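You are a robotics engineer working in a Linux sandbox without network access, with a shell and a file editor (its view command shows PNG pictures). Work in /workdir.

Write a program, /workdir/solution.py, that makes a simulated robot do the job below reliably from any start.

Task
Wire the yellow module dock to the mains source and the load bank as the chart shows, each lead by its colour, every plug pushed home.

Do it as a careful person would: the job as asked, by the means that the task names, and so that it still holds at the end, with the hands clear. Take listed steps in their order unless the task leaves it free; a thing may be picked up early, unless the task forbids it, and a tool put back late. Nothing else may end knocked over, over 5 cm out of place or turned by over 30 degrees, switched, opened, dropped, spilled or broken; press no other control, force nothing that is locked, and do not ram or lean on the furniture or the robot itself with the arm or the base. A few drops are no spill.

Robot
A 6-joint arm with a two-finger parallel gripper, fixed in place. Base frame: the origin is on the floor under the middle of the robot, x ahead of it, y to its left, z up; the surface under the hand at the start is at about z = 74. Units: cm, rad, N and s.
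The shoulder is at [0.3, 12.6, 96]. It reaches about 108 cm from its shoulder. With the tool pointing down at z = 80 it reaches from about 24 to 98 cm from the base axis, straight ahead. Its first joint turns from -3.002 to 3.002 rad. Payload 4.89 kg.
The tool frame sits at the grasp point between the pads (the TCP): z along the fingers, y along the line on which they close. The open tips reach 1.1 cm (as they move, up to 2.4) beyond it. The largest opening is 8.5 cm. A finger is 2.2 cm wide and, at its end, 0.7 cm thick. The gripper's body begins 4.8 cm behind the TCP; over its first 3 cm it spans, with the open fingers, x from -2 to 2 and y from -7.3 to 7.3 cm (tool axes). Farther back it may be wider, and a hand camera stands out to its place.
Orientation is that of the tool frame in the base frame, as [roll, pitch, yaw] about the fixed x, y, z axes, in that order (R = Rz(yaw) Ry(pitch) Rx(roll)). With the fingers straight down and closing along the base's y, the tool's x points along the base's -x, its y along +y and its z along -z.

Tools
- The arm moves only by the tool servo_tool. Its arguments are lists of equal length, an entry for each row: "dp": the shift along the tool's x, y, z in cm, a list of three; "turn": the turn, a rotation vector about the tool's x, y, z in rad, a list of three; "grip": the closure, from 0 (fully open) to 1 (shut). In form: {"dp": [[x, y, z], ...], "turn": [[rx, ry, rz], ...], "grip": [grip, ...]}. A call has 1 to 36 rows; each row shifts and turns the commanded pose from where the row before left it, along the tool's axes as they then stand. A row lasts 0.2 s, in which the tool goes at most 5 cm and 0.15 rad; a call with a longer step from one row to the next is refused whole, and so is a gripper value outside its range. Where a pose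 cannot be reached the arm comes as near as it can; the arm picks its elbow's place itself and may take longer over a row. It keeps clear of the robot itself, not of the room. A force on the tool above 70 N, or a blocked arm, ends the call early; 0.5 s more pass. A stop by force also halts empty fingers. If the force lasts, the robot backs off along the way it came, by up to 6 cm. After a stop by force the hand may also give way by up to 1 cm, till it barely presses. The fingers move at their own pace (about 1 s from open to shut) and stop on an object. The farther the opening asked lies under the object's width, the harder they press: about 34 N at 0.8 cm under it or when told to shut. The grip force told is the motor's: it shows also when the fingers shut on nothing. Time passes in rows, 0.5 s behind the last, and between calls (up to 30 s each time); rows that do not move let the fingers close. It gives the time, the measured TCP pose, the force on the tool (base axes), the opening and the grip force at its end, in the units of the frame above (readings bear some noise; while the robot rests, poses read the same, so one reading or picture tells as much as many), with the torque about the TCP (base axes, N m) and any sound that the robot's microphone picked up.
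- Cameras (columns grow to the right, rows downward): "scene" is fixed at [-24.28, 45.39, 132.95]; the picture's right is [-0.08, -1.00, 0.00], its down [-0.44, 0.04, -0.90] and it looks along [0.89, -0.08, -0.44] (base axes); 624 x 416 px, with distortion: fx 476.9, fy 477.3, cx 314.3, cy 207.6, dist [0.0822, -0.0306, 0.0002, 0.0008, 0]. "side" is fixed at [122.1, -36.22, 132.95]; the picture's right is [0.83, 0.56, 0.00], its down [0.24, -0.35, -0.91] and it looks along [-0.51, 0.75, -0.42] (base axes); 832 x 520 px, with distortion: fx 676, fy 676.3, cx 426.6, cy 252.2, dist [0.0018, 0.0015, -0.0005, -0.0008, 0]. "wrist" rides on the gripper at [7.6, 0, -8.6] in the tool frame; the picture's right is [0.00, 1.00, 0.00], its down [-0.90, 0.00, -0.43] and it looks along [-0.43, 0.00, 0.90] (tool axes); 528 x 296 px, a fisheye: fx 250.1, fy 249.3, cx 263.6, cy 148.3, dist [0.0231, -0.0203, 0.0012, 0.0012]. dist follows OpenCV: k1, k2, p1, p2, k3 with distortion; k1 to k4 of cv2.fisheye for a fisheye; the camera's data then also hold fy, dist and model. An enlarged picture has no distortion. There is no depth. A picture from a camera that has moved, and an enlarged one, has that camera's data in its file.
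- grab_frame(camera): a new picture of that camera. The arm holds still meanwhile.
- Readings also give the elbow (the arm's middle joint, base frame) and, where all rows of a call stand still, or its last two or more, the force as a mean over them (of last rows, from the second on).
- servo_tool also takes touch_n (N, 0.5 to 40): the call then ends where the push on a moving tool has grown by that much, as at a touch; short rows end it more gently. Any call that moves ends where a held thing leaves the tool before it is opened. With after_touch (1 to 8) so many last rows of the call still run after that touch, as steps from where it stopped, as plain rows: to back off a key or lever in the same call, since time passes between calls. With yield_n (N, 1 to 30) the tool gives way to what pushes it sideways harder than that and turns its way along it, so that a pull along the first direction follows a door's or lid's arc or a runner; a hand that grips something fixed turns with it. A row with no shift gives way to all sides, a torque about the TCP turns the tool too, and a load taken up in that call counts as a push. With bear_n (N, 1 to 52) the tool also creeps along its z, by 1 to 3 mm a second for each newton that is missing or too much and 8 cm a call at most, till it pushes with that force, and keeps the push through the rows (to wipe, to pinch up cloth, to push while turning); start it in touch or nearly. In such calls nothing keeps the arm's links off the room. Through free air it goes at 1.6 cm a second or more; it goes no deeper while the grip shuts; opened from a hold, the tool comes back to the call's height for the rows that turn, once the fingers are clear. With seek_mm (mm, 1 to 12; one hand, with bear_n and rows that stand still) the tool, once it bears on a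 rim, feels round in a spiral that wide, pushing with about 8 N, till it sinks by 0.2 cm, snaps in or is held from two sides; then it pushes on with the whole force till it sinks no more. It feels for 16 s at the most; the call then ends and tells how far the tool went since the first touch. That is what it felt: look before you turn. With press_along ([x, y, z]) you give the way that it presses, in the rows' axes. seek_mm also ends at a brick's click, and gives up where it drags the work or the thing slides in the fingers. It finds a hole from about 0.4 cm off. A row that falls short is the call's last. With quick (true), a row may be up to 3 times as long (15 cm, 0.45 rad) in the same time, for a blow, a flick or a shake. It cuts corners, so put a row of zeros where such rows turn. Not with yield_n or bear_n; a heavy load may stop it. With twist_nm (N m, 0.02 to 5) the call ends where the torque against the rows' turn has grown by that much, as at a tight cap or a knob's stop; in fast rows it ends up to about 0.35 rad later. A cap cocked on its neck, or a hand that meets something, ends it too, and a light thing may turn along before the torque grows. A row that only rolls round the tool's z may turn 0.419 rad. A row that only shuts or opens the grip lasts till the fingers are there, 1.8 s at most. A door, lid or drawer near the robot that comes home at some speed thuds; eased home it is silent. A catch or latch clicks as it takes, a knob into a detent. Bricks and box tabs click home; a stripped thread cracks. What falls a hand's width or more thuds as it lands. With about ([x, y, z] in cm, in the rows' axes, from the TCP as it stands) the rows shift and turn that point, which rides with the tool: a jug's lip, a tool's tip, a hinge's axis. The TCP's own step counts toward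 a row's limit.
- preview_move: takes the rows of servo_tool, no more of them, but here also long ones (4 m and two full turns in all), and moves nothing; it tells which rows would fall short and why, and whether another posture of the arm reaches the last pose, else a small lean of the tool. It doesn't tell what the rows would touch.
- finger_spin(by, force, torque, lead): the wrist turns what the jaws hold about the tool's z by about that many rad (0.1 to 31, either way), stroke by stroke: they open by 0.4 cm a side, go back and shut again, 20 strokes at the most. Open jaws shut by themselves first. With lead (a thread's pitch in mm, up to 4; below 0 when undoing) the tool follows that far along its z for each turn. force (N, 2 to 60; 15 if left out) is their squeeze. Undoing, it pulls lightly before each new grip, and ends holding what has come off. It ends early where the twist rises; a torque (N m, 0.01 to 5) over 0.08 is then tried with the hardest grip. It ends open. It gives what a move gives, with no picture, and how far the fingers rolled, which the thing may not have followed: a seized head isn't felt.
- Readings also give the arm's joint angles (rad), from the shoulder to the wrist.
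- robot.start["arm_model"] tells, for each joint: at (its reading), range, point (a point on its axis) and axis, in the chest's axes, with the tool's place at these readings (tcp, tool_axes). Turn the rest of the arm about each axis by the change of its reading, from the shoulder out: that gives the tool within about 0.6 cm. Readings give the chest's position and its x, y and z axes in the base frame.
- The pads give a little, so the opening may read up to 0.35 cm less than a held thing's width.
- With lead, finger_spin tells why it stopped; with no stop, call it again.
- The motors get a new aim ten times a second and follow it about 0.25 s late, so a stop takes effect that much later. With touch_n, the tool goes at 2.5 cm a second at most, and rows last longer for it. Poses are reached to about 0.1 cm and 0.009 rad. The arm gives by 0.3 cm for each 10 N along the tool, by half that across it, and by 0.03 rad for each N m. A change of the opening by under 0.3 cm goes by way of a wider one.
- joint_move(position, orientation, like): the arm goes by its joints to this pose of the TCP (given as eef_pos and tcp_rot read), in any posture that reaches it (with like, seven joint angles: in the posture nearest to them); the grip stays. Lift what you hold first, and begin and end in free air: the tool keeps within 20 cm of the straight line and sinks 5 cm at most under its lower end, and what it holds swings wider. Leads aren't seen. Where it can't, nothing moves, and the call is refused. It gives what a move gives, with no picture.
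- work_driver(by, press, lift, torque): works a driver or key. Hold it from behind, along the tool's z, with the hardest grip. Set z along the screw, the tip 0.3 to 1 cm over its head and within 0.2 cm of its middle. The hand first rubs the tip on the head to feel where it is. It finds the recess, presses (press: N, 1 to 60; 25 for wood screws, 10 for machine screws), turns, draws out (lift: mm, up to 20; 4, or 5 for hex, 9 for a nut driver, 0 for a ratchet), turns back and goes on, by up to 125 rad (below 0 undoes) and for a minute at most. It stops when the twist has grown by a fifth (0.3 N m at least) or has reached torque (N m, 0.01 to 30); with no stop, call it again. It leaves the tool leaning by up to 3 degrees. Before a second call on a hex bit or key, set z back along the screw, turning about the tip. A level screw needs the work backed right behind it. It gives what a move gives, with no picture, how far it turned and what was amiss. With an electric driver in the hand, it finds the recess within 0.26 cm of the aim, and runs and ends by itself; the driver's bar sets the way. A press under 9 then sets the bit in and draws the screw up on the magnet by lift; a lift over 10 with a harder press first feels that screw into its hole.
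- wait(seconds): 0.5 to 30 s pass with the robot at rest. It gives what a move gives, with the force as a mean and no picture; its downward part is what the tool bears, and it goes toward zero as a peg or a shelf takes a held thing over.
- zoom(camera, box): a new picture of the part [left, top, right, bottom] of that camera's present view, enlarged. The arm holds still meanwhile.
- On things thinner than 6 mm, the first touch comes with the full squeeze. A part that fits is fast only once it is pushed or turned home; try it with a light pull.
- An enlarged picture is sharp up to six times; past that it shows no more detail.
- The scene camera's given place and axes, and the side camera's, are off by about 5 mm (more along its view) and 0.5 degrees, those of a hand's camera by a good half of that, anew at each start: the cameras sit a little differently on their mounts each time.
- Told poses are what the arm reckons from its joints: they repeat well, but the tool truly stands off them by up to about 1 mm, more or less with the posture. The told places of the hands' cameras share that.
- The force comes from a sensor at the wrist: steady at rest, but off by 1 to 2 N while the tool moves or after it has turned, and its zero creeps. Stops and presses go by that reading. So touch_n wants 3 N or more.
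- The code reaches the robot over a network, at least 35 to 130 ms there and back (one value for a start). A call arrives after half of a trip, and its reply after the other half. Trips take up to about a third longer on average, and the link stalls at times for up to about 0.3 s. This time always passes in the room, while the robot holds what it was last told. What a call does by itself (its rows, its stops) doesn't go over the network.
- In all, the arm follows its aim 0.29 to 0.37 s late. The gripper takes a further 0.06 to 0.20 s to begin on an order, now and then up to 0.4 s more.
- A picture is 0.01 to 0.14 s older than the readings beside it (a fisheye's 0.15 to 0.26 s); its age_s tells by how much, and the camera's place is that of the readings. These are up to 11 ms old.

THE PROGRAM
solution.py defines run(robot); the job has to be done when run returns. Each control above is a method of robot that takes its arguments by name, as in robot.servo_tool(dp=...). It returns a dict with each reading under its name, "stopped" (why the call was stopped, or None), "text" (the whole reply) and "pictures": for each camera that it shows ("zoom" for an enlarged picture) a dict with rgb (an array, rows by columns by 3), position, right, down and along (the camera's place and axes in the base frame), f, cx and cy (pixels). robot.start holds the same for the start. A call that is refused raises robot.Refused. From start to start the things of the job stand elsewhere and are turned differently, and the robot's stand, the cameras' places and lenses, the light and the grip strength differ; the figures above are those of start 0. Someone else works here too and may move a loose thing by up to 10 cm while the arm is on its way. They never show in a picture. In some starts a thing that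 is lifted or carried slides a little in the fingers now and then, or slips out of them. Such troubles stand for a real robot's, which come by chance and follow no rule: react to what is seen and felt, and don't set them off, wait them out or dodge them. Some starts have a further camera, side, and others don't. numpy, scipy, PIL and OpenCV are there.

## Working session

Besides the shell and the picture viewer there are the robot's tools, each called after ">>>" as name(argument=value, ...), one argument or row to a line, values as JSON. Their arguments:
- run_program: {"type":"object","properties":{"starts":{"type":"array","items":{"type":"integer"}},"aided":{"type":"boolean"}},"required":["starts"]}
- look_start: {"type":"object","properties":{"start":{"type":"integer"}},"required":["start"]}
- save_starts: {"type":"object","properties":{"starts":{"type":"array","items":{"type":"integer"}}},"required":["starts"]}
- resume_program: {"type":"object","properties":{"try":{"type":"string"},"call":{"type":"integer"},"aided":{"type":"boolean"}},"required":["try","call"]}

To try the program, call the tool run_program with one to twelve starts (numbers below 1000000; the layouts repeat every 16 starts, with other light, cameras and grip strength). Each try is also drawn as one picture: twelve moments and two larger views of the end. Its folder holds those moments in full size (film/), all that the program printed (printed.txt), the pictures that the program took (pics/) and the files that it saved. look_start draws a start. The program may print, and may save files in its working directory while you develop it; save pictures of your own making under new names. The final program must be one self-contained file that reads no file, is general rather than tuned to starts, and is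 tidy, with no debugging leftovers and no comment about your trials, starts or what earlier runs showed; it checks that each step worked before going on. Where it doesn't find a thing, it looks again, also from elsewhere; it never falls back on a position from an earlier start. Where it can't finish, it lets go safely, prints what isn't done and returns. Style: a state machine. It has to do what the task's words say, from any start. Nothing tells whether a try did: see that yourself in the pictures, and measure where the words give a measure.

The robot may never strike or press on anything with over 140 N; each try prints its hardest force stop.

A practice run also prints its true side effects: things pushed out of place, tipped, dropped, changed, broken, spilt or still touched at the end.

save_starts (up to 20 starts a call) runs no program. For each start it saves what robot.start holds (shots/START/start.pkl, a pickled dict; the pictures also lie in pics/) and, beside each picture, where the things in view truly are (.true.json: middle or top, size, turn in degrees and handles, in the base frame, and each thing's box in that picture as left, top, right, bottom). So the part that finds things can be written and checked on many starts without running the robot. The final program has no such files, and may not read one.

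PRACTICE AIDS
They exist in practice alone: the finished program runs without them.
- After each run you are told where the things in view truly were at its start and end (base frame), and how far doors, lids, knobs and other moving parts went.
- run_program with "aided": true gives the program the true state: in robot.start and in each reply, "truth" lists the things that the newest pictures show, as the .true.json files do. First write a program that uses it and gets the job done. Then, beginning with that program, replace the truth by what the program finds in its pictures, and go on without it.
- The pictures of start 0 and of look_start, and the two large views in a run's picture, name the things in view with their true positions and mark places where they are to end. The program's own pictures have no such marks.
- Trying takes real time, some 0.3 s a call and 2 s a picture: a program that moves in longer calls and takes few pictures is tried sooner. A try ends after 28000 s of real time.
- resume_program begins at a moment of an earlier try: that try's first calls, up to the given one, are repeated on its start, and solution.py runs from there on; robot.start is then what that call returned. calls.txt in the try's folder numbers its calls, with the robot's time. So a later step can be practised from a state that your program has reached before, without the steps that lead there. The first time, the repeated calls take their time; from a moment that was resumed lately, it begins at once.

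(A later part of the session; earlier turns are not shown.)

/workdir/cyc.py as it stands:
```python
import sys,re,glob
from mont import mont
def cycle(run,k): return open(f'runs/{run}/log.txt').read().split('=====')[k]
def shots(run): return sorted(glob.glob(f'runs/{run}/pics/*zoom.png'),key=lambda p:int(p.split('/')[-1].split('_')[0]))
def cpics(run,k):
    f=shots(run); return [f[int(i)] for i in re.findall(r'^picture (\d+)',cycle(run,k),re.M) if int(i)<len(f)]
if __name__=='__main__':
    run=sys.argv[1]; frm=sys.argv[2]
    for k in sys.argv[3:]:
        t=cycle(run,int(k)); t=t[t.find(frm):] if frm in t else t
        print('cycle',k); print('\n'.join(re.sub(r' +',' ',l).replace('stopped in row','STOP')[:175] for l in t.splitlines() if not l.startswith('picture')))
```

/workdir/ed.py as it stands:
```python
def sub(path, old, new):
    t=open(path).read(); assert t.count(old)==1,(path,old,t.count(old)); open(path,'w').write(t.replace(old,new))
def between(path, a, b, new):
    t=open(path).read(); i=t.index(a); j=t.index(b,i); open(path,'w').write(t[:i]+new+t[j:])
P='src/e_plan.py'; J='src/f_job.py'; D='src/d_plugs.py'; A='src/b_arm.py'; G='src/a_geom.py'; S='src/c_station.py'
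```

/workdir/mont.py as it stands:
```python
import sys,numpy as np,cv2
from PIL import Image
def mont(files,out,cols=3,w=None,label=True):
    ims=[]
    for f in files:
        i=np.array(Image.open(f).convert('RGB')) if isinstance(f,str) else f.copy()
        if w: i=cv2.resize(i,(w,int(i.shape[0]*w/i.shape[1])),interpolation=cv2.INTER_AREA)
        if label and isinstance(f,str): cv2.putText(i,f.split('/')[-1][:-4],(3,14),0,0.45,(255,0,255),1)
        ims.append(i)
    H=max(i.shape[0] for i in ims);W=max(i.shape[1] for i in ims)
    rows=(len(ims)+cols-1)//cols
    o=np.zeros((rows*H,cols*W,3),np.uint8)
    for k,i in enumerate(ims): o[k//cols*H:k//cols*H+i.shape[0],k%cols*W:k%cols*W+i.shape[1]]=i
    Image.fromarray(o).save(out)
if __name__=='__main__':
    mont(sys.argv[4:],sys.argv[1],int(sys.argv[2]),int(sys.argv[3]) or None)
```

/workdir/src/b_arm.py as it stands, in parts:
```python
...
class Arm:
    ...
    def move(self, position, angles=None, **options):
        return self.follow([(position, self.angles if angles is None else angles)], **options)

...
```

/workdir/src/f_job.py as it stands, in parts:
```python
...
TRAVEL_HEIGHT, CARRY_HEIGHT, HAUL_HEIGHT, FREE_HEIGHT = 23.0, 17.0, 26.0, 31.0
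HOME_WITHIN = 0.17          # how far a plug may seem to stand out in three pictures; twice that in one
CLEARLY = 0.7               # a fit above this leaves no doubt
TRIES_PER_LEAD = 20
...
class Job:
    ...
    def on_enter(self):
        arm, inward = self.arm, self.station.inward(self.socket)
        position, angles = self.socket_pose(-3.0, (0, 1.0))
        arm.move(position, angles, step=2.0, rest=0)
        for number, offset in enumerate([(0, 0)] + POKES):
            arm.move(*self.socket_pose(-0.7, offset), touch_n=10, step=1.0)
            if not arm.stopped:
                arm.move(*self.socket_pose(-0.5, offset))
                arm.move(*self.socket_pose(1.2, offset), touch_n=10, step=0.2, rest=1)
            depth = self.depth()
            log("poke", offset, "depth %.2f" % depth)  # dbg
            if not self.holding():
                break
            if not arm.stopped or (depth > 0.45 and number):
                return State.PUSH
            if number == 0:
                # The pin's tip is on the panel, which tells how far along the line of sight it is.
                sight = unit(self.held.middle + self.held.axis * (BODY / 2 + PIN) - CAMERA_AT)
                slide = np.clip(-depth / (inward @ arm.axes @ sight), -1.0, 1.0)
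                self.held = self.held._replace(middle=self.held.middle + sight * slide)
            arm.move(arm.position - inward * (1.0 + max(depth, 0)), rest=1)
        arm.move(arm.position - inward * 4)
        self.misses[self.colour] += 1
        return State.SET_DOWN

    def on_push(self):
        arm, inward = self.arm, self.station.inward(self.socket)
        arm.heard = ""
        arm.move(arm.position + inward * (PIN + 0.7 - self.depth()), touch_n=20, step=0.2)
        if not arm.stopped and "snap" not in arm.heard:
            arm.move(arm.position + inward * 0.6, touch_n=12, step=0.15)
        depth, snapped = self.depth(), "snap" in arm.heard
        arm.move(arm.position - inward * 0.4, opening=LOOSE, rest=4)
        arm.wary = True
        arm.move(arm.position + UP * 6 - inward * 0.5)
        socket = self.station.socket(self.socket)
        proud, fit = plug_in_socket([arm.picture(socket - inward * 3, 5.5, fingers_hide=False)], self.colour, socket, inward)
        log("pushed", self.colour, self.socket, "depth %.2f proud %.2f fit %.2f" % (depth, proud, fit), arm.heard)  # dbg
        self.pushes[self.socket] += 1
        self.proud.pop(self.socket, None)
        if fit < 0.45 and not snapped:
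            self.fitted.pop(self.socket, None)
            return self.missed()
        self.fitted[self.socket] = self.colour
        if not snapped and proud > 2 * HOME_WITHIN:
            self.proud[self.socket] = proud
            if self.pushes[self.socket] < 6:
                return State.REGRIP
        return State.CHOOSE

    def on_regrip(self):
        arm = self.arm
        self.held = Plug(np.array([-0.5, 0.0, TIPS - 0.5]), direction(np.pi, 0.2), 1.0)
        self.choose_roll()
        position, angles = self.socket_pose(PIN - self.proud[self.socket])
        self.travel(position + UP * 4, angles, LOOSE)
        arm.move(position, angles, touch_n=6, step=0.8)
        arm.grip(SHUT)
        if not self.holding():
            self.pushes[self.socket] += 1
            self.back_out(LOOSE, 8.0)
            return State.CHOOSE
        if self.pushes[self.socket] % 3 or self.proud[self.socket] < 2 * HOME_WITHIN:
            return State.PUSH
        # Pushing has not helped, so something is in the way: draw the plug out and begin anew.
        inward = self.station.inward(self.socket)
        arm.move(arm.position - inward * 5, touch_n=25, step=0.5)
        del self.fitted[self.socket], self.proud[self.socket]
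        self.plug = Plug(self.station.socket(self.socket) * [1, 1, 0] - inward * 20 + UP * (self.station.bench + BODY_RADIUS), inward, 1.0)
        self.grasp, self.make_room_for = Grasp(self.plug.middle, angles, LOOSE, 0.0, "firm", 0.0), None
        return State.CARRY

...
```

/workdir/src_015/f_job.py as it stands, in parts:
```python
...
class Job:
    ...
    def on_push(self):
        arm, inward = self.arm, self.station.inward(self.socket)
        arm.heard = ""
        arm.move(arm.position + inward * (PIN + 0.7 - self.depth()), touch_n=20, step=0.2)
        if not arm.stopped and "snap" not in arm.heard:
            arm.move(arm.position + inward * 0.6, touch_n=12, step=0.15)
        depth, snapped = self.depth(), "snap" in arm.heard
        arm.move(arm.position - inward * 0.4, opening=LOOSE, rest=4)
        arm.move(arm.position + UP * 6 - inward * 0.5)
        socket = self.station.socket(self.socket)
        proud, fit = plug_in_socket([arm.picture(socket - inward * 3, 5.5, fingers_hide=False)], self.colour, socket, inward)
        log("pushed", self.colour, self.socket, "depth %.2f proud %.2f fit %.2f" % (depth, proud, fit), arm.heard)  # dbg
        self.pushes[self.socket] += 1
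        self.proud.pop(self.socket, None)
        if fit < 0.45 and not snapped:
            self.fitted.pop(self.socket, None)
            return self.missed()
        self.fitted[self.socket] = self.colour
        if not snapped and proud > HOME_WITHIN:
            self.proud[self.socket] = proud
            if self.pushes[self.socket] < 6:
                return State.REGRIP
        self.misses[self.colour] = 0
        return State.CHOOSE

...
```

```bash
cd /workdir && cp -r src src_026 && python3 summ.py 026 | cut -c1-260
```

```text
# 026_start18 All ten plugs are home. | cycles 12
 2 red (source, W) INS>GRA>SET [-10.3 -5.86 0.72] [0.89 0.46 0.02] 1.00 firm [-0.31 0. 0.42] o2.3 t0.00 c1.03  |hov fit 0.94 |  |  |  
 6 yellow (dock, U) INS>GRA>CAR>SET [ -9.88 -10.25 0.72] [0.97 0.23 0.02] 1.00 firm [-0.55 -0.06 0.02] o3.2 t0.00 c1.20  |hov fit 1.00 |  |  |  
 11 brown (dock, +) INS>GRA>CAR>ENT>PUS [ 13.54 -11.78 0.88] [-0.91 0.41 0. ] 1.00 firm [1.94 0.12 0. ] o3.2 t0.00 c0.46  |hov fit 1.00 | [ 0.43 -0.12 0.01 -0.06 -0. ] fit 0.82 | -0.23 1.18 | depth 2.01 proud 0.01 fit 1.00 snap 
# 026_start20 All ten plugs are home. | cycles 10
 9 blue (load, -) INS>GRA>CAR>ENT>PUS>REG>PUS [ 11.57 -17.85 0.83] [-0.85 -0.52 0.01] 1.00 firm [ 2.9 -0.12 0.01] o3.2 t0.00 c0.37  |hov fit 1.00 | [ 0.08 0.07 -0. 0.05 -0.01] fit 0.57 [ 0.12 0.04 -0.01 0.12 -0.01] fit 0.85 | -0.13 0.01 0.86 | depth 1.30 proud
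 10 blue (dock, -) INS>GRA>CAR>ENT>PUS [ 14.59 -23.88 0.8 ] [-0.87 -0.49 0.01] 0.93 firm [2.87 0. 0.11] o3.2 t0.00 c0.08  |hov fit 1.00 | [ 0.51 0.06 0.01 0.07 -0.01] fit 0.93 | -0.12 1.11 | depth 1.95 proud 0.06 fit 1.00 snap 
# 026_start23 All ten plugs are home. | cycles 10
 5 green (source, V) INS>GRA>CAR>ENT>PUS [-10.05 -20.9 0.78] [ 0.99 -0.15 0. ] 1.00 firm [-0.93 0.06 0.1 ] o3.2 t0.00 c1.19  |hov fit 1.00 | [ 0.26 0.05 0.01 0.06 -0.01] fit 0.85 | -0.00 1.08 | depth 1.97 proud -0.01 fit 1.00 snap 
# 026_start25 All ten plugs are home. | cycles 11
 3 red (dock, W) INS>GRA>CAR>ENT>PUS [ -9.3 -17.4 0.84] [ 1. 0.03 -0.01] 1.00 firm [-0.75 -0.12 -0.01] o3.2 t0.00 c1.47  |hov fit 1.00 | [ 0.57 0.06 0.01 -0.03 -0. ] fit 0.89 | -0.29 1.02 | depth 2.18 proud 0.05 fit 1.00 snap 
 9 brown (dock, +) INS>GRA>SET [16.54 -1.82 0.81] [-0.9 0.44 -0. ] 0.93 firm [ 1.16 -0. 0.4 ] o5.8 t-0.75 c1.43  |hov fit 0.95 |  |  |  
 11 blue (dock, -) INS>GRA>CAR>ENT>PUS [ 2.16 -14.98 0.79] [-1. -0.05 -0. ] 1.00 firm [ 2.41 -0.06 -0. ] o3.2 t0.00 c0.17  |hov fit 1.00 | [ 0.46 0.06 0.01 -0.03 -0.01] fit 0.93 | -0.25 1.13 | depth 2.15 proud 0.08 fit 1.00 snap 
# 026_start26 All ten plugs are home. | cycles 11
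 9 blue (load, -) INS>GRA>SET [ 4.4 -23.89 0.78] [-1. -0.08 0.01] 0.94 plug [2.44 0. 0.01] o1.5 t0.00 c2.51  |hov fit 1.00 |  |  |  
# 026_start27 All ten plugs are home. | cycles 15
 1 yellow (source, U) INS>GRA>SET [-5.79 -1.18 0.78] [ 0.99 -0.15 0.01] 1.00 plug [ 1.26 -0.01 0.6 ] o6.4 t-0.95 c3.40  |hov fit 0.99 |  |  |  
 3 yellow (source, U) INS>GRA>SET [-6.23 -2.69 0.75] [ 0.79 -0.62 0. ] 1.00 plug [ 1.24 -0. 0.6 ] o3.4 t-0.45 c3.35  |hov fit 0.92 |  |  |  
 6 red (dock, W) INS>GRA>SET [ -0.03 -18.89 0.72] [ 0.99 -0.16 0.02] 1.00 plug [-0.95 0. 0.02] o1.5 t0.00 c2.52  |hov fit 1.00 |  |  |  
 7 red (dock, W) INS>GRA>CAR [ 5.76 -19.13 0.72] [ 1. -0.09 0.01] 1.00 firm [-0.87 0. 0.21] o3.2 t0.00 c0.22  |hov fit 1.00 |  |  |  
 12 blue (load, -) INS>GRA>CAR [ 18.3 -16.97 0.76] [-0.98 -0.21 0.01] 1.00 firm [2.57 0. 0.21] o3.2 t0.00 c0.01  |hov fit 1.00 |  |  |  
# 026_start28 All ten plugs are home. | cycles 13
 6 green (dock, V) INS>GRA>SET [-19.8 -18.02 0.75] [ 1. -0.07 0.01] 0.89 firm [-0.86 0. 0.21] o3.2 t0.00 c2.71  |hov fit 0.83 |  |  |  
 7 green (dock, V) INS>GRA [-19.86 -19.45 0.72] [ 0.99 -0.13 0. ] 0.88 firm [-0.92 0.06 0. ] o3.2 t0.00 c2.61  |hov fit 0.89 |  |  |  
 8 green (dock, V) INS>GRA>SET [-20. -20.1 0.75] [ 0.98 -0.2 0. ] 0.99 plug [ 1.7 -0. 0.45] o3.4 t-0.45 c2.65  |hov fit 1.00 |  |  |  
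# 026_start29 All ten plugs are home. | cycles 12
 4 red (dock, W) INS>GRA>CAR>ENT>PUS [ -2.63 -19.52 0.61] [0.97 0.24 0.01] 0.99 firm [-0.55 0. 0.11] o3.2 t0.00 c0.16  |hov fit 0.99 | [ 0.14 -0.07 0. 0.06 0.01] fit 0.96 | 1.06 | depth 1.89 proud 0.17 fit 1.00  
 8 brown (dock, +) INS>GRA>CAR [ 12.6 -11.97 0.79] [-0.79 0.61 0. ] 1.00 firm [1.7 0. 0.2] o3.2 t0.00 c0.00  |hov fit 1.00 |  |  |  
 12 blue (dock, -) CHE>REG>PUS  |hov  |  |  | depth 1.90 proud -0.04 fit 1.00 snap ["('dock', 'W') proud 0.24 fit 1.00", 'HARD unreach']
 13 red (dock, W) CHE  |hov  |  |  |  ['HARD unreach']
# 026_start30 All ten plugs are home. | cycles 11
 1 yellow (source, U) INS>GRA>CAR>ENT>PUS [-1.91 -2.92 0.8 ] [0.83 0.56 0.01] 1.00 firm [ 0.11 -0. 0.41] o3.1 t0.30 c1.41  |hov fit 1.00 | [0.77 0.02 0.01 0.38 0.03] fit 0.82 | -0.36 1.17 | depth 2.00 proud 0.02 fit 1.00 snap 
 5 red (dock, W) INS>GRA>SET [-14.5 -8.79 0.8 ] [0.96 0.26 0.02] 0.80 firm [-0.52 -0.06 0.22] o3.2 t0.00 c1.80 ('dock', 'U') |hov fit 0.93 |  |  |  
 8 brown (load, +) INS>GRA>CAR>ENT>PUS [15.53 -6.53 0.83] [-0.86 -0.52 0. ] 0.99 firm [ 2.9 -0.12 0. ] o3.2 t0.00 c0.87  |hov fit 1.00 | [-0.24 0.1 0.01 -0.05 -0.01] fit 0.84 | 0.17 -0.35 -0.37 0.91 | depth 1.73 proud 0.02 fit 1.00 snap 
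 10 blue (load, -) INS>GRA>CAR>ENT>PUS [ 12.3 -18.73 0.82] [-1. -0.04 0.01] 1.00 firm [ 2.4 -0.12 0.01] o2.3 t0.00 c0.67  |hov fit 1.00 | [ 0.2 0.07 0.01 -0.04 -0.01] fit 0.90 | -0.06 1.14 | depth 1.92 proud 0.04 fit 1.00 snap 
 11 blue (dock, -) INS>GRA>CAR>ENT>PUS [ 12.42 -24.78 0.9 ] [-1. -0.09 0.01] 1.00 firm [2.45 0. 0.21] o3.2 t0.00 c0.00  |hov fit 1.00 | [ 0.25 0.05 0.01 0.19 -0.01] fit 0.94 | 1.12 -1.10 -1.11 -1.10 -1.13 0.61 | depth 0.90 proud 0.06 fit 1.00 snap 
# 026_start31 All ten plugs are home. | cycles 11
 5 green (source, V) INS>GRA>CAR>SET [-12.81 -22.01 0.74] [0.96 0.29 0.01] 1.00 firm [-0.49 0.06 0.11] o3.2 t0.00 c1.73  |hov fit 1.00 |  |  |  
# 026_start33 All ten plugs are home. | cycles 10
 3 yellow (dock, U) INS>GRA>CAR>ENT>PUS [-10.79 -7.76 0.79] [0.89 0.46 0.01] 1.00 firm [-0.31 0. 0.21] o3.2 t0.00 c0.00  |hov fit 1.00 | [0.28 0.1 0.01 0.19 0.01] fit 0.89 | -0.08 1.13 | depth 1.92 proud 0.39 fit 0.77 snap 
 7 brown (load, +) INS>GRA>CAR>ENT>PUS [11.06 -3.24 0.82] [-0.84 0.55 0.01] 1.00 firm [1.47 0. 0.31] o4.0 t-0.30 c0.75  |hov fit 1.00 | [ 1.41 0.09 0. 0.3 -0.02] fit 0.71 [ 1.26 0.05 0. 0.29 -0.02] fit 0.79 [ 1.36 0.11 -0. 0.3 -0.02] fit 0.68 | -0.27 1.13 | de
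# 026_start38 All ten plugs are home. | cycles 10
```

View /workdir/runs/026_start27/film.png

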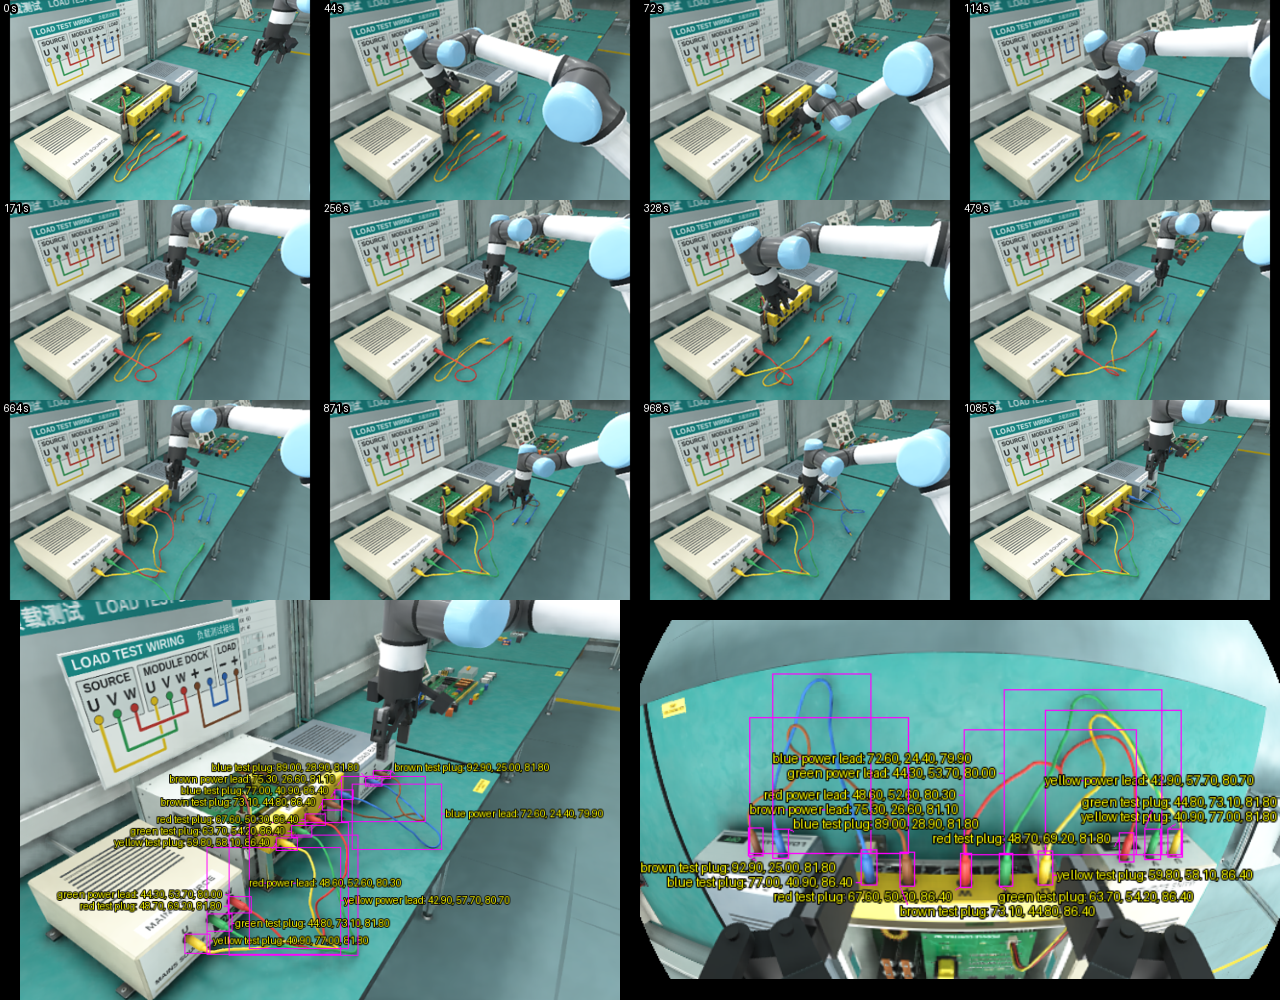

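```bash
cd /workdir && python3 cyc.py 026_start29 "-- ENTER" 4; python3 cyc.py 026_start29 "-- REGRIP" 12 | head -12; python3 cyc.py 026_start20 "-- ENTER" 9; python3 cyc.py 026_start30 "-- ENTER" 11 8; grep -n unreach runs/026_start29/log.txt
```

```text
cycle 4
-- ENTER red ('dock', 'W')
move 311.5 [70.78 39.4 89.52] [0.79 0. 0.06] err [-0.08 0.04 0.04] F [ 4.7 0.1 -1. ] w 1.44 snap 
move 313.6 [72.41 41.03 88.52] [0.79 0. 0.06] err [ 0.02 -0.08 0.04] F [ 0.15 -0.09 0.09] w 1.44 snap 
move 314.9 [72.55 41.17 88.52] [0.79 0. 0.06] err [-0.02 0.07 -0.05] F [ 0.44 -0.25 0.24] w 1.44 snap 
move 317.7 [73.75 42.37 88.52] [0.79 0. 0.06] err [-0.11 -0.1 0.05] F [-3.7 -2.1 -0.3] w 1.44 snap 
poke (0, 0) depth 1.06
-- PUSH red ('dock', 'W')
move 320.0 [74.8 43.43 88.57] [0.79 0. 0.06] err [-0.58 -0.57 -0.02] F [ 3.9 4.8 -1.5] w 1.44 STOP 9: the force on the tool changed by
move 321.7 [73.94 42.58 88.55] [ 0.79 -0. 0.06] err [-0.07 -0.11 0.03] F [ 0.27 0.95 -0.03] w 2.93 
move 325.2 [73.52 42.12 94.58] [ 0.79 -0. 0.06] err [ 0.01 -0.03 -0.02] F [-0.22 -0.43 0.03] w 2.93 
pushed red ('dock', 'W') depth 1.89 proud 0.17 fit 1.00 
cycle 12
-- REGRIP red ('dock', 'W')
move 809.2 [73.77 42.29 92.26] [0.78 0. 0.2 ] err [ 0.02 0.02 -0.01] F [-0.57 0.1 0.1 ] w 3.0 snap 
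move 811.9 [73.77 42.29 88.26] [0.78 0. 0.2 ] err [-0.09 -0.03 -0.03] F [ 0.08 0.49 -0.48] w 3.0 snap 
move 813.6 [73.68 42.26 88.23] [0.79 0. 0.2 ] err [-0.04 0.03 -0.01] F [-1.47 0.89 -0.64] w 1.44 snap 
-- PUSH red ('dock', 'W')
move 815.5 [74.37 43.02 88.22] [0.79 0. 0.2 ] err [-0.56 -0.56 0. ] F [-4.3 -1.6 0.5] w 1.44 snap STOP 6: the force on the tool changed by
move 817.2 [73.53 42.18 88.22] [0.78 0.01 0.19] err [ 0.06 -0.01 0.01] F [0.42 0.2 0.68] w 2.93 snap 
move 820.7 [73.24 41.82 94.23] [0.78 0.01 0.19] err [ 0. -0.05 -0.01] F [-0.37 -0.36 -0.23] w 2.93 snap 
pushed red ('dock', 'W') depth 1.90 proud -0.04 fit 1.00 snap
cycle 9
-- ENTER blue ('load', '-')
move 698.0 [85.03 17.93 84.76] [0.77 0. 0.12] err [ 0.07 -0.07 0.01] F [-0.7 -0.4 -0.9] w 1.48 snap 
move 700.1 [86.66 19.55 83.76] [0.77 0. 0.12] err [-0.09 0.03 -0.02] F [0.05 0.12 0.25] w 1.48 snap 
move 701.5 [86.8 19.69 83.76] [0.77 0. 0.12] err [ 0.01 -0.01 -0.01] F [-0.61 0.38 -0.18] w 1.48 snap 
move 703.2 [88.01 20.89 83.76] [0.77 0. 0.12] err [-0.91 -0.96 0.07] F [-1.1 -1.7 -0.6] w 1.48 snap STOP 5: the force on the tool changed by
poke (0, 0) depth -0.13
move 704.5 [86.39 19.22 83.83] [0.78 0. 0.11] err [-0.01 0.05 -0.06] F [-0.2 0.8 0.2] w 1.48 snap 
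move 705.9 [86.57 19.46 83.87] [0.77 0. 0.12] err [ 0.03 -0.04 0.01] F [-0.58 -0.4 0.22] w 1.48 snap 
move 707.2 [86.71 19.6 83.87] [0.77 0. 0.12] err [-0.01 0.02 0. ] F [-0.2 -0.23 -0.16] w 1.48 snap 
move 709.0 [87.91 20.8 83.87] [0.77 0. 0.12] err [-0.87 -0.8 0.01] F [-1.3 -1. -0.5] w 1.48 snap STOP 6: the force on the tool changed by
poke (0, 0) depth 0.01
move 710.4 [86.33 19.29 83.88] [ 0.77 -0. 0.11] err [ 0.07 -0.01 0. ] F [0.1 0.3 0.2] w 1.48 snap 
move 711.7 [86.57 19.46 83.47] [0.77 0. 0.12] err [-0.07 0. -0.02] F [-0.49 0. 0.14] w 1.48 snap 
move 713.1 [86.71 19.6 83.47] [0.77 0. 0.12] err [-0.02 -0.04 0. ] F [ 0.01 -0.17 0.52] w 1.48 snap 
move 715.7 [87.91 20.8 83.47] [0.77 0. 0.12] err [-0.22 -0.25 -0.05] F [ 2.3 2. -0.4] w 1.48 snap STOP 10: the force on the tool changed b
poke (0, -0.4) depth 0.86
-- PUSH blue ('load', '-')
move 718.0 [89. 21.85 83.42] [ 0.78 -0. 0.11] err [-0.98 -0.97 0.09] F [ 0.5 -0.3 0.8] w 1.48 STOP 9: the force on the tool changed by
move 719.7 [87.74 20.6 83.51] [0.78 0. 0.1 ] err [ 0.04 0.01 -0.11] F [0.05 0.52 0.02] w 2.92 
move 723.3 [87.43 20.26 89.4 ] [0.78 0. 0.1 ] err [-0.06 -0.02 -0.02] F [-1.43 0.02 -1.14] w 2.92 
pushed blue ('load', '-') depth 1.30 proud 0.59 fit 1.00 
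-- REGRIP blue ('load', '-')
move 730.8 [ 87.37 20.24 105. ] [0.78 0. 0.1 ] err [-0.01 -0.01 0.02] F [0.35 0.11 0.08] w 2.96 
move 733.3 [87.76 20.71 87.57] [0.78 0. 0.2 ] err [0.06 0. 0.03] F [ 0.47 -0.24 -0.02] w 2.96 
move 736.1 [87.76 20.71 83.57] [0.78 0. 0.2 ] err [-0. 0.04 0. ] F [0.16 0.23 0.06] w 2.96 
move 737.8 [87.76 20.75 83.57] [ 0.78 -0. 0.2 ] err [ 0.04 -0.04 0.02] F [ 1.25 -0.93 0.23] w 1.48 
-- PUSH blue ('load', '-')
move 740.4 [88.7 21.6 83.59] [ 0.78 -0. 0.2 ] err [-0.31 -0.35 0.02] F [-11.8 -12.07 3.08] w 1.48 snap 
move 742.1 [88.11 20.97 83.61] [ 0.78 -0. 0.2 ] err [ 0.28 0.46 -0.12] F [ 0.18 0.03 -0.09] w 2.92 snap 
move 745.7 [88.04 21.08 89.49] [ 0.78 -0. 0.2 ] err [-0.04 0.01 0.04] F [-0.01 0.05 -0.5 ] w 2.92 snap 
pushed blue ('load', '-') depth 2.22 proud 0.10 fit 1.00 snap
cycle 11
-- ENTER blue ('dock', '-')
move 819.7 [65.66 36.58 89.21] [0.78 0. 0.19] err [-0.03 0.04 0.11] F [ 0.1 2.5 -3.8] w 1.47 snap 
move 821.9 [67.28 38.21 88.21] [0.78 0. 0.19] err [ 0.06 0.05 -0.1 ] F [ 0.68 0.25 -0.33] w 1.47 snap 
move 823.2 [67.42 38.36 88.21] [0.78 0. 0.19] err [-0.07 -0.09 0.07] F [ 0.91 0.26 -0.42] w 1.47 snap 
move 826.4 [68.62 39.56 88.21] [0.78 0. 0.19] err [-0.09 -0.02 0.17] F [-1.4 -0.1 0.3] w 1.47 snap STOP 11: the force on the tool changed b
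poke (0, 0) depth 1.12
move 827.5 [67.04 38.04 88.38] [0.78 0. 0.19] err [ 0.03 0.02 -0.01] F [-0.5 0.2 -0.3] w 1.47 snap 
move 829.0 [67.87 38.81 87.67] [0.78 0. 0.19] err [-0.3 -0.25 0.06] F [-7.84 -6.97 3.96] w 1.47 snap STOP 4: the force on the tool changed by
poke (0, 0) depth -1.10
move 830.1 [66.86 37.85 87.73] [0.78 0. 0.18] err [0.04 0.01 0.02] F [1. 0.3 0.5] w 1.47 snap 
move 831.6 [67.87 38.81 87.27] [0.78 0. 0.19] err [-0.3 -0.27 0.04] F [-8.05 -6.44 3.1 ] w 1.47 snap STOP 4: the force on the tool changed by
poke (0, -0.4) depth -1.11
move 832.8 [66.86 37.83 87.31] [ 0.78 -0. 0.18] err [ 0.03 0.02 -0.01] F [-0.7 -0.7 0.1] w 1.47 snap 
move 834.4 [67.87 38.81 88.07] [0.78 0. 0.19] err [-0.33 -0.22 -0.22] F [-7.03 -5.41 -1.53] w 1.47 snap STOP 4: the force on the tool changed by
poke (0, 0.4) depth -1.10
move 835.5 [66.83 37.88 87.85] [0.78 0. 0.18] err [0.04 0.01 0. ] F [0.3 0.8 0.1] w 1.47 snap 
move 837.1 [67.87 38.81 86.87] [0.78 0. 0.19] err [-0.3 -0.3 0.08] F [-7.63 -7.15 2.78] w 1.47 snap STOP 4: the force on the tool changed by
poke (0, -0.8) depth -1.13
move 838.2 [66.86 37.8 86.95] [ 0.78 -0. 0.18] err [ 0.02 0.04 -0.03] F [ 0.4 0.4 -0.3] w 1.47 snap 
move 840.2 [67.87 38.81 88.47] [0.78 0. 0.19] err [-0.09 -0.03 -0.08] F [-2.29 -1.12 -2.61] w 1.47 snap 
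move 841.5 [68.01 38.95 88.47] [0.78 0. 0.19] err [-0.08 -0.02 -0.15] F [-4.03 -1.18 -5.49] w 1.47 snap 
move 843.8 [69.21 40.15 88.47] [0.78 0. 0.19] err [-0.44 -0.38 -0.09] F [ 3. 3.4 -1.9] w 1.47 snap STOP 9: the force on the tool changed by
poke (0, 0.8) depth 0.61
-- PUSH blue ('dock', '-')
move 845.9 [70.24 41.25 88.38] [0.78 0.01 0.18] err [-1.23 -1.29 -0.05] F [-1.7 -0.5 -2.4] w 1.47 snap STOP 7: the force on the tool changed by
move 847.6 [68.73 39.68 88.33] [0.78 0.01 0.17] err [-0.01 0.01 0.05] F [ 0. -0.17 0.43] w 2.96 snap 
move 851.1 [68.37 39.34 94.38] [0.78 0.01 0.17] err [-0.03 0.07 0.05] F [ 0.57 -0.02 -0.31] w 2.96 snap 
pushed blue ('dock', '-') depth 0.90 proud 0.06 fit 1.00 snap
cycle 8
-- ENTER brown ('load', '+')
move 578.5 [82.23 21.32 84.62] [ 0.78 0. -0.05] err [0.05 0. 0.15] F [-1.6 3. -4.2] w 1.47 snap 
move 580.6 [83.86 22.95 83.62] [ 0.78 0. -0.05] err [ 0. 0. -0.09] F [ 0.06 -0.03 0.23] w 1.47 snap 
move 581.9 [84. 23.09 83.62] [ 0.78 0. -0.05] err [-0.05 0.07 -0. ] F [ 0.38 -0.14 0.24] w 1.47 snap 
move 583.9 [85.2 24.29 83.62] [ 0.78 0. -0.05] err [-0.75 -0.71 0.22] F [-0.9 0.9 1.7] w 1.47 snap STOP 7: the force on the tool changed by
poke (0, 0) depth 0.17
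move 585.0 [83.63 22.75 83.84] [ 0.78 0. -0.05] err [ 0. 0.02 -0.21] F [0.3 0.2 0. ] w 1.47 snap 
move 586.4 [83.97 23.07 83.46] [ 0.78 0. -0.05] err [-0.02 -0.04 -0.05] F [-0.15 0.11 0.26] w 1.47 snap 
move 587.7 [84.12 23.21 83.46] [ 0.78 0. -0.05] err [ 0.05 -0.01 0.02] F [-0.34 -0.21 0.17] w 1.47 snap 
move 589.2 [85.32 24.41 83.46] [ 0.78 0. -0.05] err [-1.03 -1.14 0.12] F [-1.1 -0.9 -0.7] w 1.47 snap STOP 5: the force on the tool changed by
poke (0, 0) depth -0.35
move 590.3 [83.58 22.56 83.58] [ 0.78 -0. -0.05] err [-0.07 0.09 -0.08] F [-0.1 1.1 0.1] w 1.47 snap 
move 591.7 [83.97 23.07 83.06] [ 0.78 0. -0.05] err [ 0.05 -0.04 -0.08] F [-0.06 -0.56 -0.28] w 1.47 snap 
move 593.0 [84.12 23.21 83.06] [ 0.78 0. -0.05] err [-0.02 0.05 0.08] F [-0.34 -0.66 -0.13] w 1.47 snap 
move 594.5 [85.32 24.41 83.06] [ 0.78 0. -0.05] err [-1.12 -1.1 0.05] F [-0.4 -1. -0.7] w 1.47 snap STOP 4: the force on the tool changed by
poke (0, -0.4) depth -0.37
move 595.6 [83.49 22.6 83.11] [ 0.78 -0. -0.05] err [ 0.01 0.03 -0.03] F [ 0.1 0.5 -0.7] w 1.47 snap 
move 597.1 [83.97 23.07 83.86] [ 0.78 0. -0.05] err [ 0.01 -0.03 0. ] F [ 0.24 -0.44 -0.15] w 1.47 snap 
move 598.5 [84.12 23.21 83.86] [ 0.78 0. -0.05] err [0.04 0.02 0.03] F [ 0.36 -0.41 -0.13] w 1.47 snap 
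move 601.2 [85.32 24.41 83.86] [ 0.78 0. -0.05] err [-0.27 -0.14 0.01] F [-8.3 -1.6 1.8] w 1.47 snap 
poke (0, 0.4) depth 0.91
-- PUSH brown ('load', '+')
move 603.5 [86.32 25.54 83.87] [ 0.78 0. -0.05] err [-0.64 -0.71 -0.14] F [-2.4 1.1 -0.8] w 1.47 snap STOP 9: the force on the tool changed by
move 605.3 [85.4 24.55 83.73] [ 0.78 0. -0.06] err [ 0.04 -0.03 0.1 ] F [0.24 0.68 0.04] w 2.96 snap 
move 608.8 [85.09 24.17 89.83] [ 0.78 0. -0.06] err [-0.04 -0.03 -0.03] F [-0.24 -0.79 0.13] w 2.96 snap 
pushed brown ('load', '+') depth 1.73 proud 0.02 fit 1.00 snap
510:unreachable view [97.09 18.94 81.98] [np.float64(0.7840970964494679), 0.35, -0.1]
556:unreachable view [97.09 18.94 81.98] [np.float64(0.7840970964494679), 0.35, -0.1]
```

```bash
cd /workdir && python3 - <<'E'
from ed import *
sub(J,"if not arm.stopped or (depth > 0.45 and number):","if not arm.stopped or depth > (0.45 if number else 0.7):")
sub(J,"""        if not arm.stopped and "snap" not in arm.heard:
            arm.move(arm.position + inward * 0.6, touch_n=12, step=0.15)
""","""        if "snap" not in arm.heard:
            arm.move(arm.position + inward * 1.2, touch_n=28 if arm.stopped else 12, step=0.15)
""")
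sub(J,"if not snapped and proud > 2 * HOME_WITHIN:","if not snapped and proud > HOME_WITHIN:")
sub(J,"HOME_WITHIN = 0.17          # how far a plug may seem to stand out in three pictures; twice that in one\n","HOME_WITHIN = 0.16          # how far a plug that is home may seem to stand out\n")
sub(J,"self.proud[self.socket] < 2 * HOME_WITHIN:","self.proud[self.socket] < 0.4:")
E
python3 cyc.py 026_start27 "close" 1 3 7 12 | cut -c1-170; python3 cyc.py 026_start28 close 6 7 | cut -c1-170;  python3 cyc.py 026_start18 close 2 6 | cut -c1-170; python3 cyc.py 026_start31 "-- CARRY" 5 | cut -c1-170
```

```text
cycle 1
close [-5.79 -1.18 0.78] [ 0.99 -0.15 0.01] fit 1.00 plug [ 1.26 -0.01 0.6 ] o6.4 t-0.95 c3.40 
-- GRASP yellow ('source', 'U')
move 59.6 [60.14 42.44 93.26] [ 1.26 -0.01 0.6 ] err [ 0.03 -0.03 0.08] F [-1.41 1.27 -1.04] w 6.33 
wary
move 65.6 [62.26 48.84 83.33] [ 1.26 -0.01 0.6 ] err [-0.06 -0.04 -0.02] F [-0.19 -0.2 0.02] w 6.33 
move 68.4 [62.97 50.97 80.02] [ 1.26 -0.01 0.6 ] err [-0.02 0.07 -0.02] F [0.13 0.26 0. ] w 6.33 
hover [-0.03 0.05 0. ] -0.00 fit 0.99
move 70.3 [63.38 52.2 78.2 ] [ 1.26 -0.01 0.6 ] err [ 0.02 -0.06 0.05] F [ 0.2 0. -0.4] w 6.33 
move 72.5 [63.7 53.16 76.71] [ 1.26 -0.01 0.6 ] err [-0.03 -0.04 -0. ] F [-0.11 -0.26 0.05] w 6.33 
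move 74.7 [63.67 53.12 76.71] [ 1.25 -0.01 0.59] err [-0.1 -0.23 0.38] F [-5.58 -8.6 9.89] w 2.24 
-- SET_DOWN yellow ('source', 'U')
place [ 6.99 -11.19 3.05] [ 2.16 -0.01 0.6 ] False
move 77.4 [66.42 37.75 79.06] [ 2.16 -0.01 0.6 ] err [-3.22 14.78 -1.68] F [-3.3 -5.1 3.9] w 1.43 STOP 2: the force on the tool changed by
move 79.8 [63.2 52.53 77.38] [ 1.27 -0.01 0.59] err [-0.01 0. 0.04] F [-0.25 -0.08 -0.15] w 2.41 
move 87.3 [60.47 44.01 90.69] [ 1.27 -0.01 0.59] err [-0.01 0.17 -0.15] F [0.34 0.02 0.17] w 2.41 
cycle 3
close [-6.23 -2.69 0.75] [ 0.79 -0.62 0. ] fit 1.00 plug [ 1.24 -0. 0.6 ] o3.4 t-0.45 c3.35 
-- GRASP yellow ('source', 'U')
move 198.9 [58.79 42.79 93.22] [ 1.24 -0. 0.6 ] err [-0.02 0.01 0.05] F [-0.98 0.35 -0.36] w 3.44 snap 
wary
move 204.9 [60.98 49.18 83.3 ] [ 1.24 -0. 0.6 ] err [ 0.03 -0. -0.05] F [-0.25 -0.38 0.05] w 3.44 snap 
move 207.6 [61.72 51.31 80. ] [ 1.24 -0. 0.6 ] err [-0.01 -0.04 -0.02] F [ 0.36 0.56 -0.23] w 3.44 snap 
hover [-0.06 0.02 0. ] -0.00 fit 0.92
move 209.7 [62.13 52.54 78.18] [ 1.24 -0. 0.6 ] err [0. 0.08 0.04] F [-0.2 0.2 -0.1] w 3.44 snap 
move 211.8 [62.46 53.5 76.69] [ 1.24 -0. 0.6 ] err [-0.01 -0.03 -0.03] F [ 0.01 -0.06 -0.12] w 3.44 snap 
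move 213.8 [62.45 53.47 76.66] [ 1.24 -0. 0.6 ] err [-0.02 -0.01 0.11] F [-1.16 0.21 3.23] w 1.48 snap 
-- SET_DOWN yellow ('source', 'U')
place [ -6.96 -10.95 2.79] [ 2.14 -0. 0.6 ] False
move 221.7 [56.72 47.77 78.79] [ 2.14 -0. 0.6 ] err [ 0.02 -0.01 -0.1 ] F [ 0.65 0.62 -0.39] w 1.43 snap 
move 222.9 [56.72 47.77 76.79] [ 2.14 -0. 0.6 ] err [0.03 0.02 1.38] F [ 0.2 -0.3 -0.1] w 1.43 snap STOP 3: the force on the tool changed by
move 224.5 [56.75 47.79 78.17] [ 2.14 -0. 0.6 ] err [ 0.03 -0.02 0.09] F [ 0.22 -0.49 0.07] w 2.44 snap 
move 232.0 [61.59 40.17 91.49] [ 2.14 -0. 0.6 ] err [-0.05 0.05 0.01] F [-0.49 -0.01 -0.43] w 2.44 snap 
cycle 7
close [ 5.76 -19.13 0.72] [ 1. -0.09 0.01] fit 1.00 firm [-0.87 0. 0.21] o3.2 t0.00 c0.22 
-- GRASP red ('dock', 'W')
move 486.9 [56.61 36.93 96.21] [-0.87 0. 0.21] err [-0.04 -0.01 0.04] F [-0.23 -0.71 0.11] w 3.19 snap 

move 488.9 [58.25 34.99 84.48] [-0.87 0. 0.21] err [-0.05 0.04 -0.02] F [-0.2 -0.41 0.13] w 3.19 snap 
move 491.6 [58.8 34.35 80.57] [-0.87 0. 0.21] err [-0.01 -0.06 0.03] F [-0.15 -0.32 -0.19] w 3.19 snap 
hover [-0.01 0.03 0. ] 0.00 fit 1.00
move 493.6 [59.11 34.02 78.42] [-0.87 0. 0.21] err [ 0.03 0.03 -0.03] F [0.4 0. 0.5] w 3.19 snap 
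move 495.8 [59.36 33.73 76.66] [-0.87 0. 0.21] err [ 0. -0.01 0.04] F [ 0.13 0.13 -0.28] w 3.19 snap 
move 497.5 [59.36 33.72 76.7 ] [-0.87 0. 0.21] err [0. 0. 0.] F [-0.31 0.06 -0.03] w 1.48 snap 
-- CARRY red ('dock', 'W')
move 499.7 [57.65 40.49 93.26] [ 0.79 0. -0.25] err [ 1.01 -5.95 -5.75] F [ 0.2 -0.1 -1.2] w 0.0 snap STOP 8: the held thing left the tool; th
move 501.7 [58.66 34.54 87.51] [-0.87 -0. 0.21] err [-0.01 0.02 -0.01] F [-0.1 0.33 0.12] w 3.0 snap 
cycle 12
close [ 18.3 -16.97 0.76] [-0.98 -0.21 0.01] fit 1.00 firm [2.57 0. 0.21] o3.2 t0.00 c0.01 
-- GRASP blue ('load', '-')
move 820.0 [74.68 22.87 96.21] [2.57 0. 0.21] err [ 0.01 -0.01 -0.01] F [ 0.33 1.15 -0.85] w 3.16 snap 

move 821.8 [72.53 24.25 84.48] [2.57 0. 0.21] err [ 0.02 0.04 -0.08] F [ 0.51 1.03 -1.57] w 3.16 snap 
move 824.5 [71.82 24.71 80.57] [2.57 0. 0.21] err [0.01 0.01 0.07] F [ 0.25 -0.13 0.19] w 3.16 snap 
hover [-0.01 -0. 0. ] -0.00 fit 1.00
move 826.5 [71.44 24.96 78.42] [2.57 0. 0.21] err [-0.04 -0.07 -0.04] F [0.3 0. 0.3] w 3.11 snap 
move 828.7 [71.12 25.16 76.66] [2.57 0. 0.21] err [0.06 0.06 0.03] F [ 0.02 -0.14 -0.39] w 3.16 snap 
move 830.4 [71.18 25.22 76.69] [ 2.57 -0. 0.22] err [-0.02 -0.06 0.03] F [-0.21 -0.32 0.8 ] w 1.48 snap 
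-- CARRY blue ('load', '-')
move 834.8 [79.05 19.09 88.66] [ 0.79 0. -0.25] err [-3.54 2.84 2.43] F [ 0. 0.2 -0.1] w 0.0 snapthud STOP 20: the held thing left the tool; t
move 836.8 [75.51 21.93 91.09] [ 1.68 -0. -0.01] err [-0.03 0. -0.02] F [-0.16 0.05 0.36] w 3.0 snapthud 
cycle 6
close [-19.8 -18.02 0.75] [ 1. -0.07 0.01] fit 0.89 firm [-0.86 0. 0.21] o3.2 t0.00 c2.71 
-- GRASP green ('dock', 'V')
move 407.6 [43.38 37.67 96.34] [-0.86 0. 0.21] err [0.03 0.09 0.04] F [-0.63 -0.9 -0.8 ] w 3.17 snap 
wary
move 413.6 [44.97 35.82 84.59] [-0.86 0. 0.21] err [ 0.01 -0.06 -0.02] F [ 0.07 -0.2 0.01] w 3.17 snap 
move 416.3 [45.51 35.2 80.68] [-0.86 0. 0.21] err [0. 0.01 0.01] F [ 0.11 0.16 -0.32] w 3.17 snap 
hover [ 0.03 -0.01 -0. ] 0.01 fit 0.83
move 418.3 [45.81 34.83 78.52] [-0.86 0. 0.21] err [ 0.01 -0.01 -0.04] F [-0.4 0.5 0.9] w 3.17 snap 
move 420.2 [46.05 34.55 76.76] [-0.86 0. 0.21] err [0.01 0.14 0.52] F [-0.6 1.9 2.1] w 3.2 snap STOP 6: the force on the tool changed by
move 422.1 [46.06 34.69 77.28] [-0.86 0.01 0.2 ] err [0.28 0.24 0.71] F [ 3.84 6.08 15.45] w 0.49 snap 
-- SET_DOWN green ('dock', 'V')
place [-14.34 -21.96 3.88] [-0.86 0. 0.2 ] False
move 425.7 [47.42 27.56 79.99] [-0.86 0. 0.2 ] err [-1.19 6.03 -1.24] F [-1.3 4.4 0.9] w 0.49 snap STOP 4: the force on the tool changed by
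move 427.8 [46.23 33.59 78.75] [-0.86 -0. 0.19] err [-0.01 -0.01 0.03] F [-0.14 1.19 0.23] w 2.36 snap 
move 435.4 [44.27 35.85 94.5 ] [-0.86 -0. 0.19] err [ 0.15 0.11 -0.26] F [ 0.1 0. -0.11] w 2.36 snap 
cycle 7
close [-19.86 -19.45 0.72] [ 0.99 -0.13 0. ] fit 0.88 firm [-0.92 0.06 0. ] o3.2 t0.00 c2.61 
-- GRASP green ('dock', 'V')
move 469.9 [44.17 32.55 96.69] [-0.92 0.06 0. ] err [ 0.02 -0.02 0.06] F [-0.47 -0.44 0.69] w 3.17 snap 
wary
move 476.0 [44.76 32.97 84.71] [-0.92 0.06 0. ] err [-0.05 -0.05 -0.01] F [0.57 0.11 0.5 ] w 3.17 snap 
move 478.8 [44.96 33.11 80.71] [-0.92 0.06 0. ] err [-0.01 0.1 0.01] F [-0.14 0.19 -0.64] w 3.17 snap 
hover [ 0.07 0.02 -0. ] -0.00 fit 0.89
move 480.8 [45.12 33.15 78.52] [-0.92 0.06 0. ] err [ 0.04 -0.08 0.06] F [ 1.6 -0.9 2.5] w 3.2 snap 
move 482.6 [45.21 33.21 76.72] [-0.92 0.06 0. ] err [0.15 0. 0.77] F [ 2.7 -2. 3.3] w 3.2 snap STOP 6: the force on the tool changed by
move 484.0 [45.36 33.21 77.49] [-0.92 0.07 0.01] err [ 0.01 0. -0.01] F [ 2.69 -1.76 3.17] w 3.2 snap 
move 491.5 [44.41 32.66 93.44] [-0.92 0.07 0.01] err [ 0.01 0.04 -0.14] F [-0.34 0.54 -0.14] w 3.17 snap 
cycle 2
close [-10.3 -5.86 0.72] [0.89 0.46 0.02] fit 1.00 firm [-0.31 0. 0.42] o2.3 t0.00 c1.03 
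-- GRASP red ('source', 'W')
move 153.8 [45.57 53.05 95.17] [-0.31 0. 0.42] err [-0.05 -0.07 -0.01] F [-2.15 0.47 1.69] w 2.24 snap 

move 155.7 [50.2 51.57 84.2 ] [-0.31 0. 0.42] err [0.05 0. 0.05] F [-1.96 0.49 1.3 ] w 2.24 snap 
move 158.5 [51.75 51.07 80.54] [-0.31 0. 0.42] err [ 0.05 -0.03 -0. ] F [ 0.23 -0.11 -0.08] w 2.24 snap 
hover [ 0.01 0.01 -0. ] 0.00 fit 0.94
move 160.5 [52.61 50.8 78.53] [-0.31 0. 0.42] err [-0.01 0.02 -0.04] F [ 0.2 -0.4 0.5] w 2.24 snap 
move 162.5 [53.31 50.58 76.88] [-0.31 0. 0.42] err [-0.07 0.06 0.33] F [-0.89 2.47 4.09] w 2.24 snap STOP 7: the force on the tool changed by
move 164.3 [53.24 50.64 77.21] [-0.31 -0. 0.42] err [0. 0. 0.] F [-0.08 -0.01 0.06] w 1.5 snap 
-- SET_DOWN red ('source', 'W')
place [ -3.31 -10. 3.1 ] [-0.01 0. 0.4 ] False
move 170.9 [56.64 42.29 79.26] [-0.01 0. 0.4 ] err [-0.03 0.02 -0.01] F [ 0.35 0.52 -0.84] w 0.0 snap STOP 14: the held thing left the tool; t
move 172.7 [56.61 42.31 79.25] [-0.01 0. 0.4 ] err [-0.01 0. 0. ] F [ 0.79 0.78 -0.86] w 2.41 snap 
move 180.3 [50.35 42.34 93.98] [-0.01 0. 0.4 ] err [ 0.01 0.04 -0. ] F [-0.23 -0.23 -0.33] w 2.41 snap 
cycle 6
close [ -9.88 -10.25 0.72] [0.97 0.23 0.02] fit 1.00 firm [-0.55 -0.06 0.02] o3.2 t0.00 c1.20 
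-- GRASP yellow ('dock', 'U')
move 434.1 [51.71 48.35 96.76] [-0.55 -0.06 0.02] err [-0. -0.03 -0.05] F [-1.57 -0.04 1.76] w 3.13 snap 
wary
move 440.0 [51.53 47.62 84.78] [-0.55 -0.06 0.02] err [0.09 0. 0.02] F [-0.16 0.06 -0.11] w 3.13 snap 
move 442.8 [51.48 47.37 80.79] [-0.55 -0.06 0.02] err [-0.04 -0.04 0.01] F [0.11 0.45 0.29] w 3.13 snap 
hover [-0.01 -0. 0. ] 0.00 fit 1.00
move 444.8 [51.43 47.24 78.59] [-0.55 -0.06 0.02] err [ 0.04 -0.03 0.05] F [0. 0. 0.1] w 3.13 snap 
move 446.9 [51.41 47.13 76.8 ] [-0.55 -0.06 0.02] err [-0.04 0.08 0.01] F [ 0.28 0.22 -0.06] w 3.13 snap 
move 448.9 [51.37 47.21 76.81] [-0.55 -0.06 0.02] err [ 0.03 -0.03 0.04] F [0. 0.97 2.26] w 1.43 snap 
-- CARRY yellow ('dock', 'U')
move 457.9 [46.76 44.9 93.26] [ 0.79 0. -0.45] err [ 1.63 0.62 -0.74] F [ 5.1 0.2 -3.5] w 1.43 snap STOP 21: the force on the tool changed b
-- SET_DOWN yellow ('dock', 'U')
place [ -8.11 -17.48 2.73] [0.35 0. 0. ] True
move 463.4 [47.96 40.38 91.16] [0.35 0. 0. ] err [-0.11 0.09 0.04] F [ 2.49 1.17 -0.8 ] w 1.43 snap 
move 469.4 [47.96 40.38 78.9 ] [0.35 0. 0. ] err [ 0.14 -0.05 0.02] F [3.18 1. 2.38] w 1.43 snap 
move 471.6 [47.96 40.38 76.9 ] [0.35 0. 0. ] err [0.04 0.02 0.08] F [3.02 1.8 2.63] w 1.43 snap 
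move 474.2 [48. 40.4 76.98] [ 0.35 -0. -0. ] err [0.06 0.08 0.12] F [0.86 0.55 0.72] w 2.45 snap 
move 481.8 [48.09 40.5 93.1 ] [ 0.35 -0. -0. ] err [-0.28 -0.14 -0.28] F [-0.23 0.45 -0.33] w 2.45 snap 
cycle 5
-- CARRY green ('source', 'V')
move 361.9 [39.01 53.06 88.55] [ 0.79 0. -0.35] err [ 3.53 -8.03 2.43] F [ 4.3 -5.2 -1.1] w 1.63 snap STOP 17: the force on the tool changed b
-- SET_DOWN green ('source', 'V')
place [-14.92 -23.32 2.74] [0.41 0. 0.1 ] True
move 369.4 [46.07 34.02 91.1 ] [0.41 0. 0.1 ] err [-0.19 0.13 -0.13] F [ 1.02 3.68 -0.95] w 1.63 snap 
move 375.3 [46.07 34.02 78.83] [0.41 0. 0.1 ] err [-0.03 -0.04 0.08] F [0.48 0.56 0.45] w 1.57 snap 
move 377.7 [46.07 34.02 76.83] [0.41 0. 0.1 ] err [ 0.02 -0.03 0.05] F [-0.07 0.97 -0.18] w 1.6 snap STOP 7: the force on the tool changed by
move 379.4 [46.09 33.99 76.88] [ 0.42 -0. 0.1 ] err [0. 0.01 0. ] F [-0.29 0.39 -0.63] w 2.53 snap 
move 386.9 [44.61 33.41 92.8 ] [ 0.42 -0. 0.1 ] err [-0.01 0.04 0.02] F [-0.18 -0.79 -0.6 ] w 2.53 snap 
```

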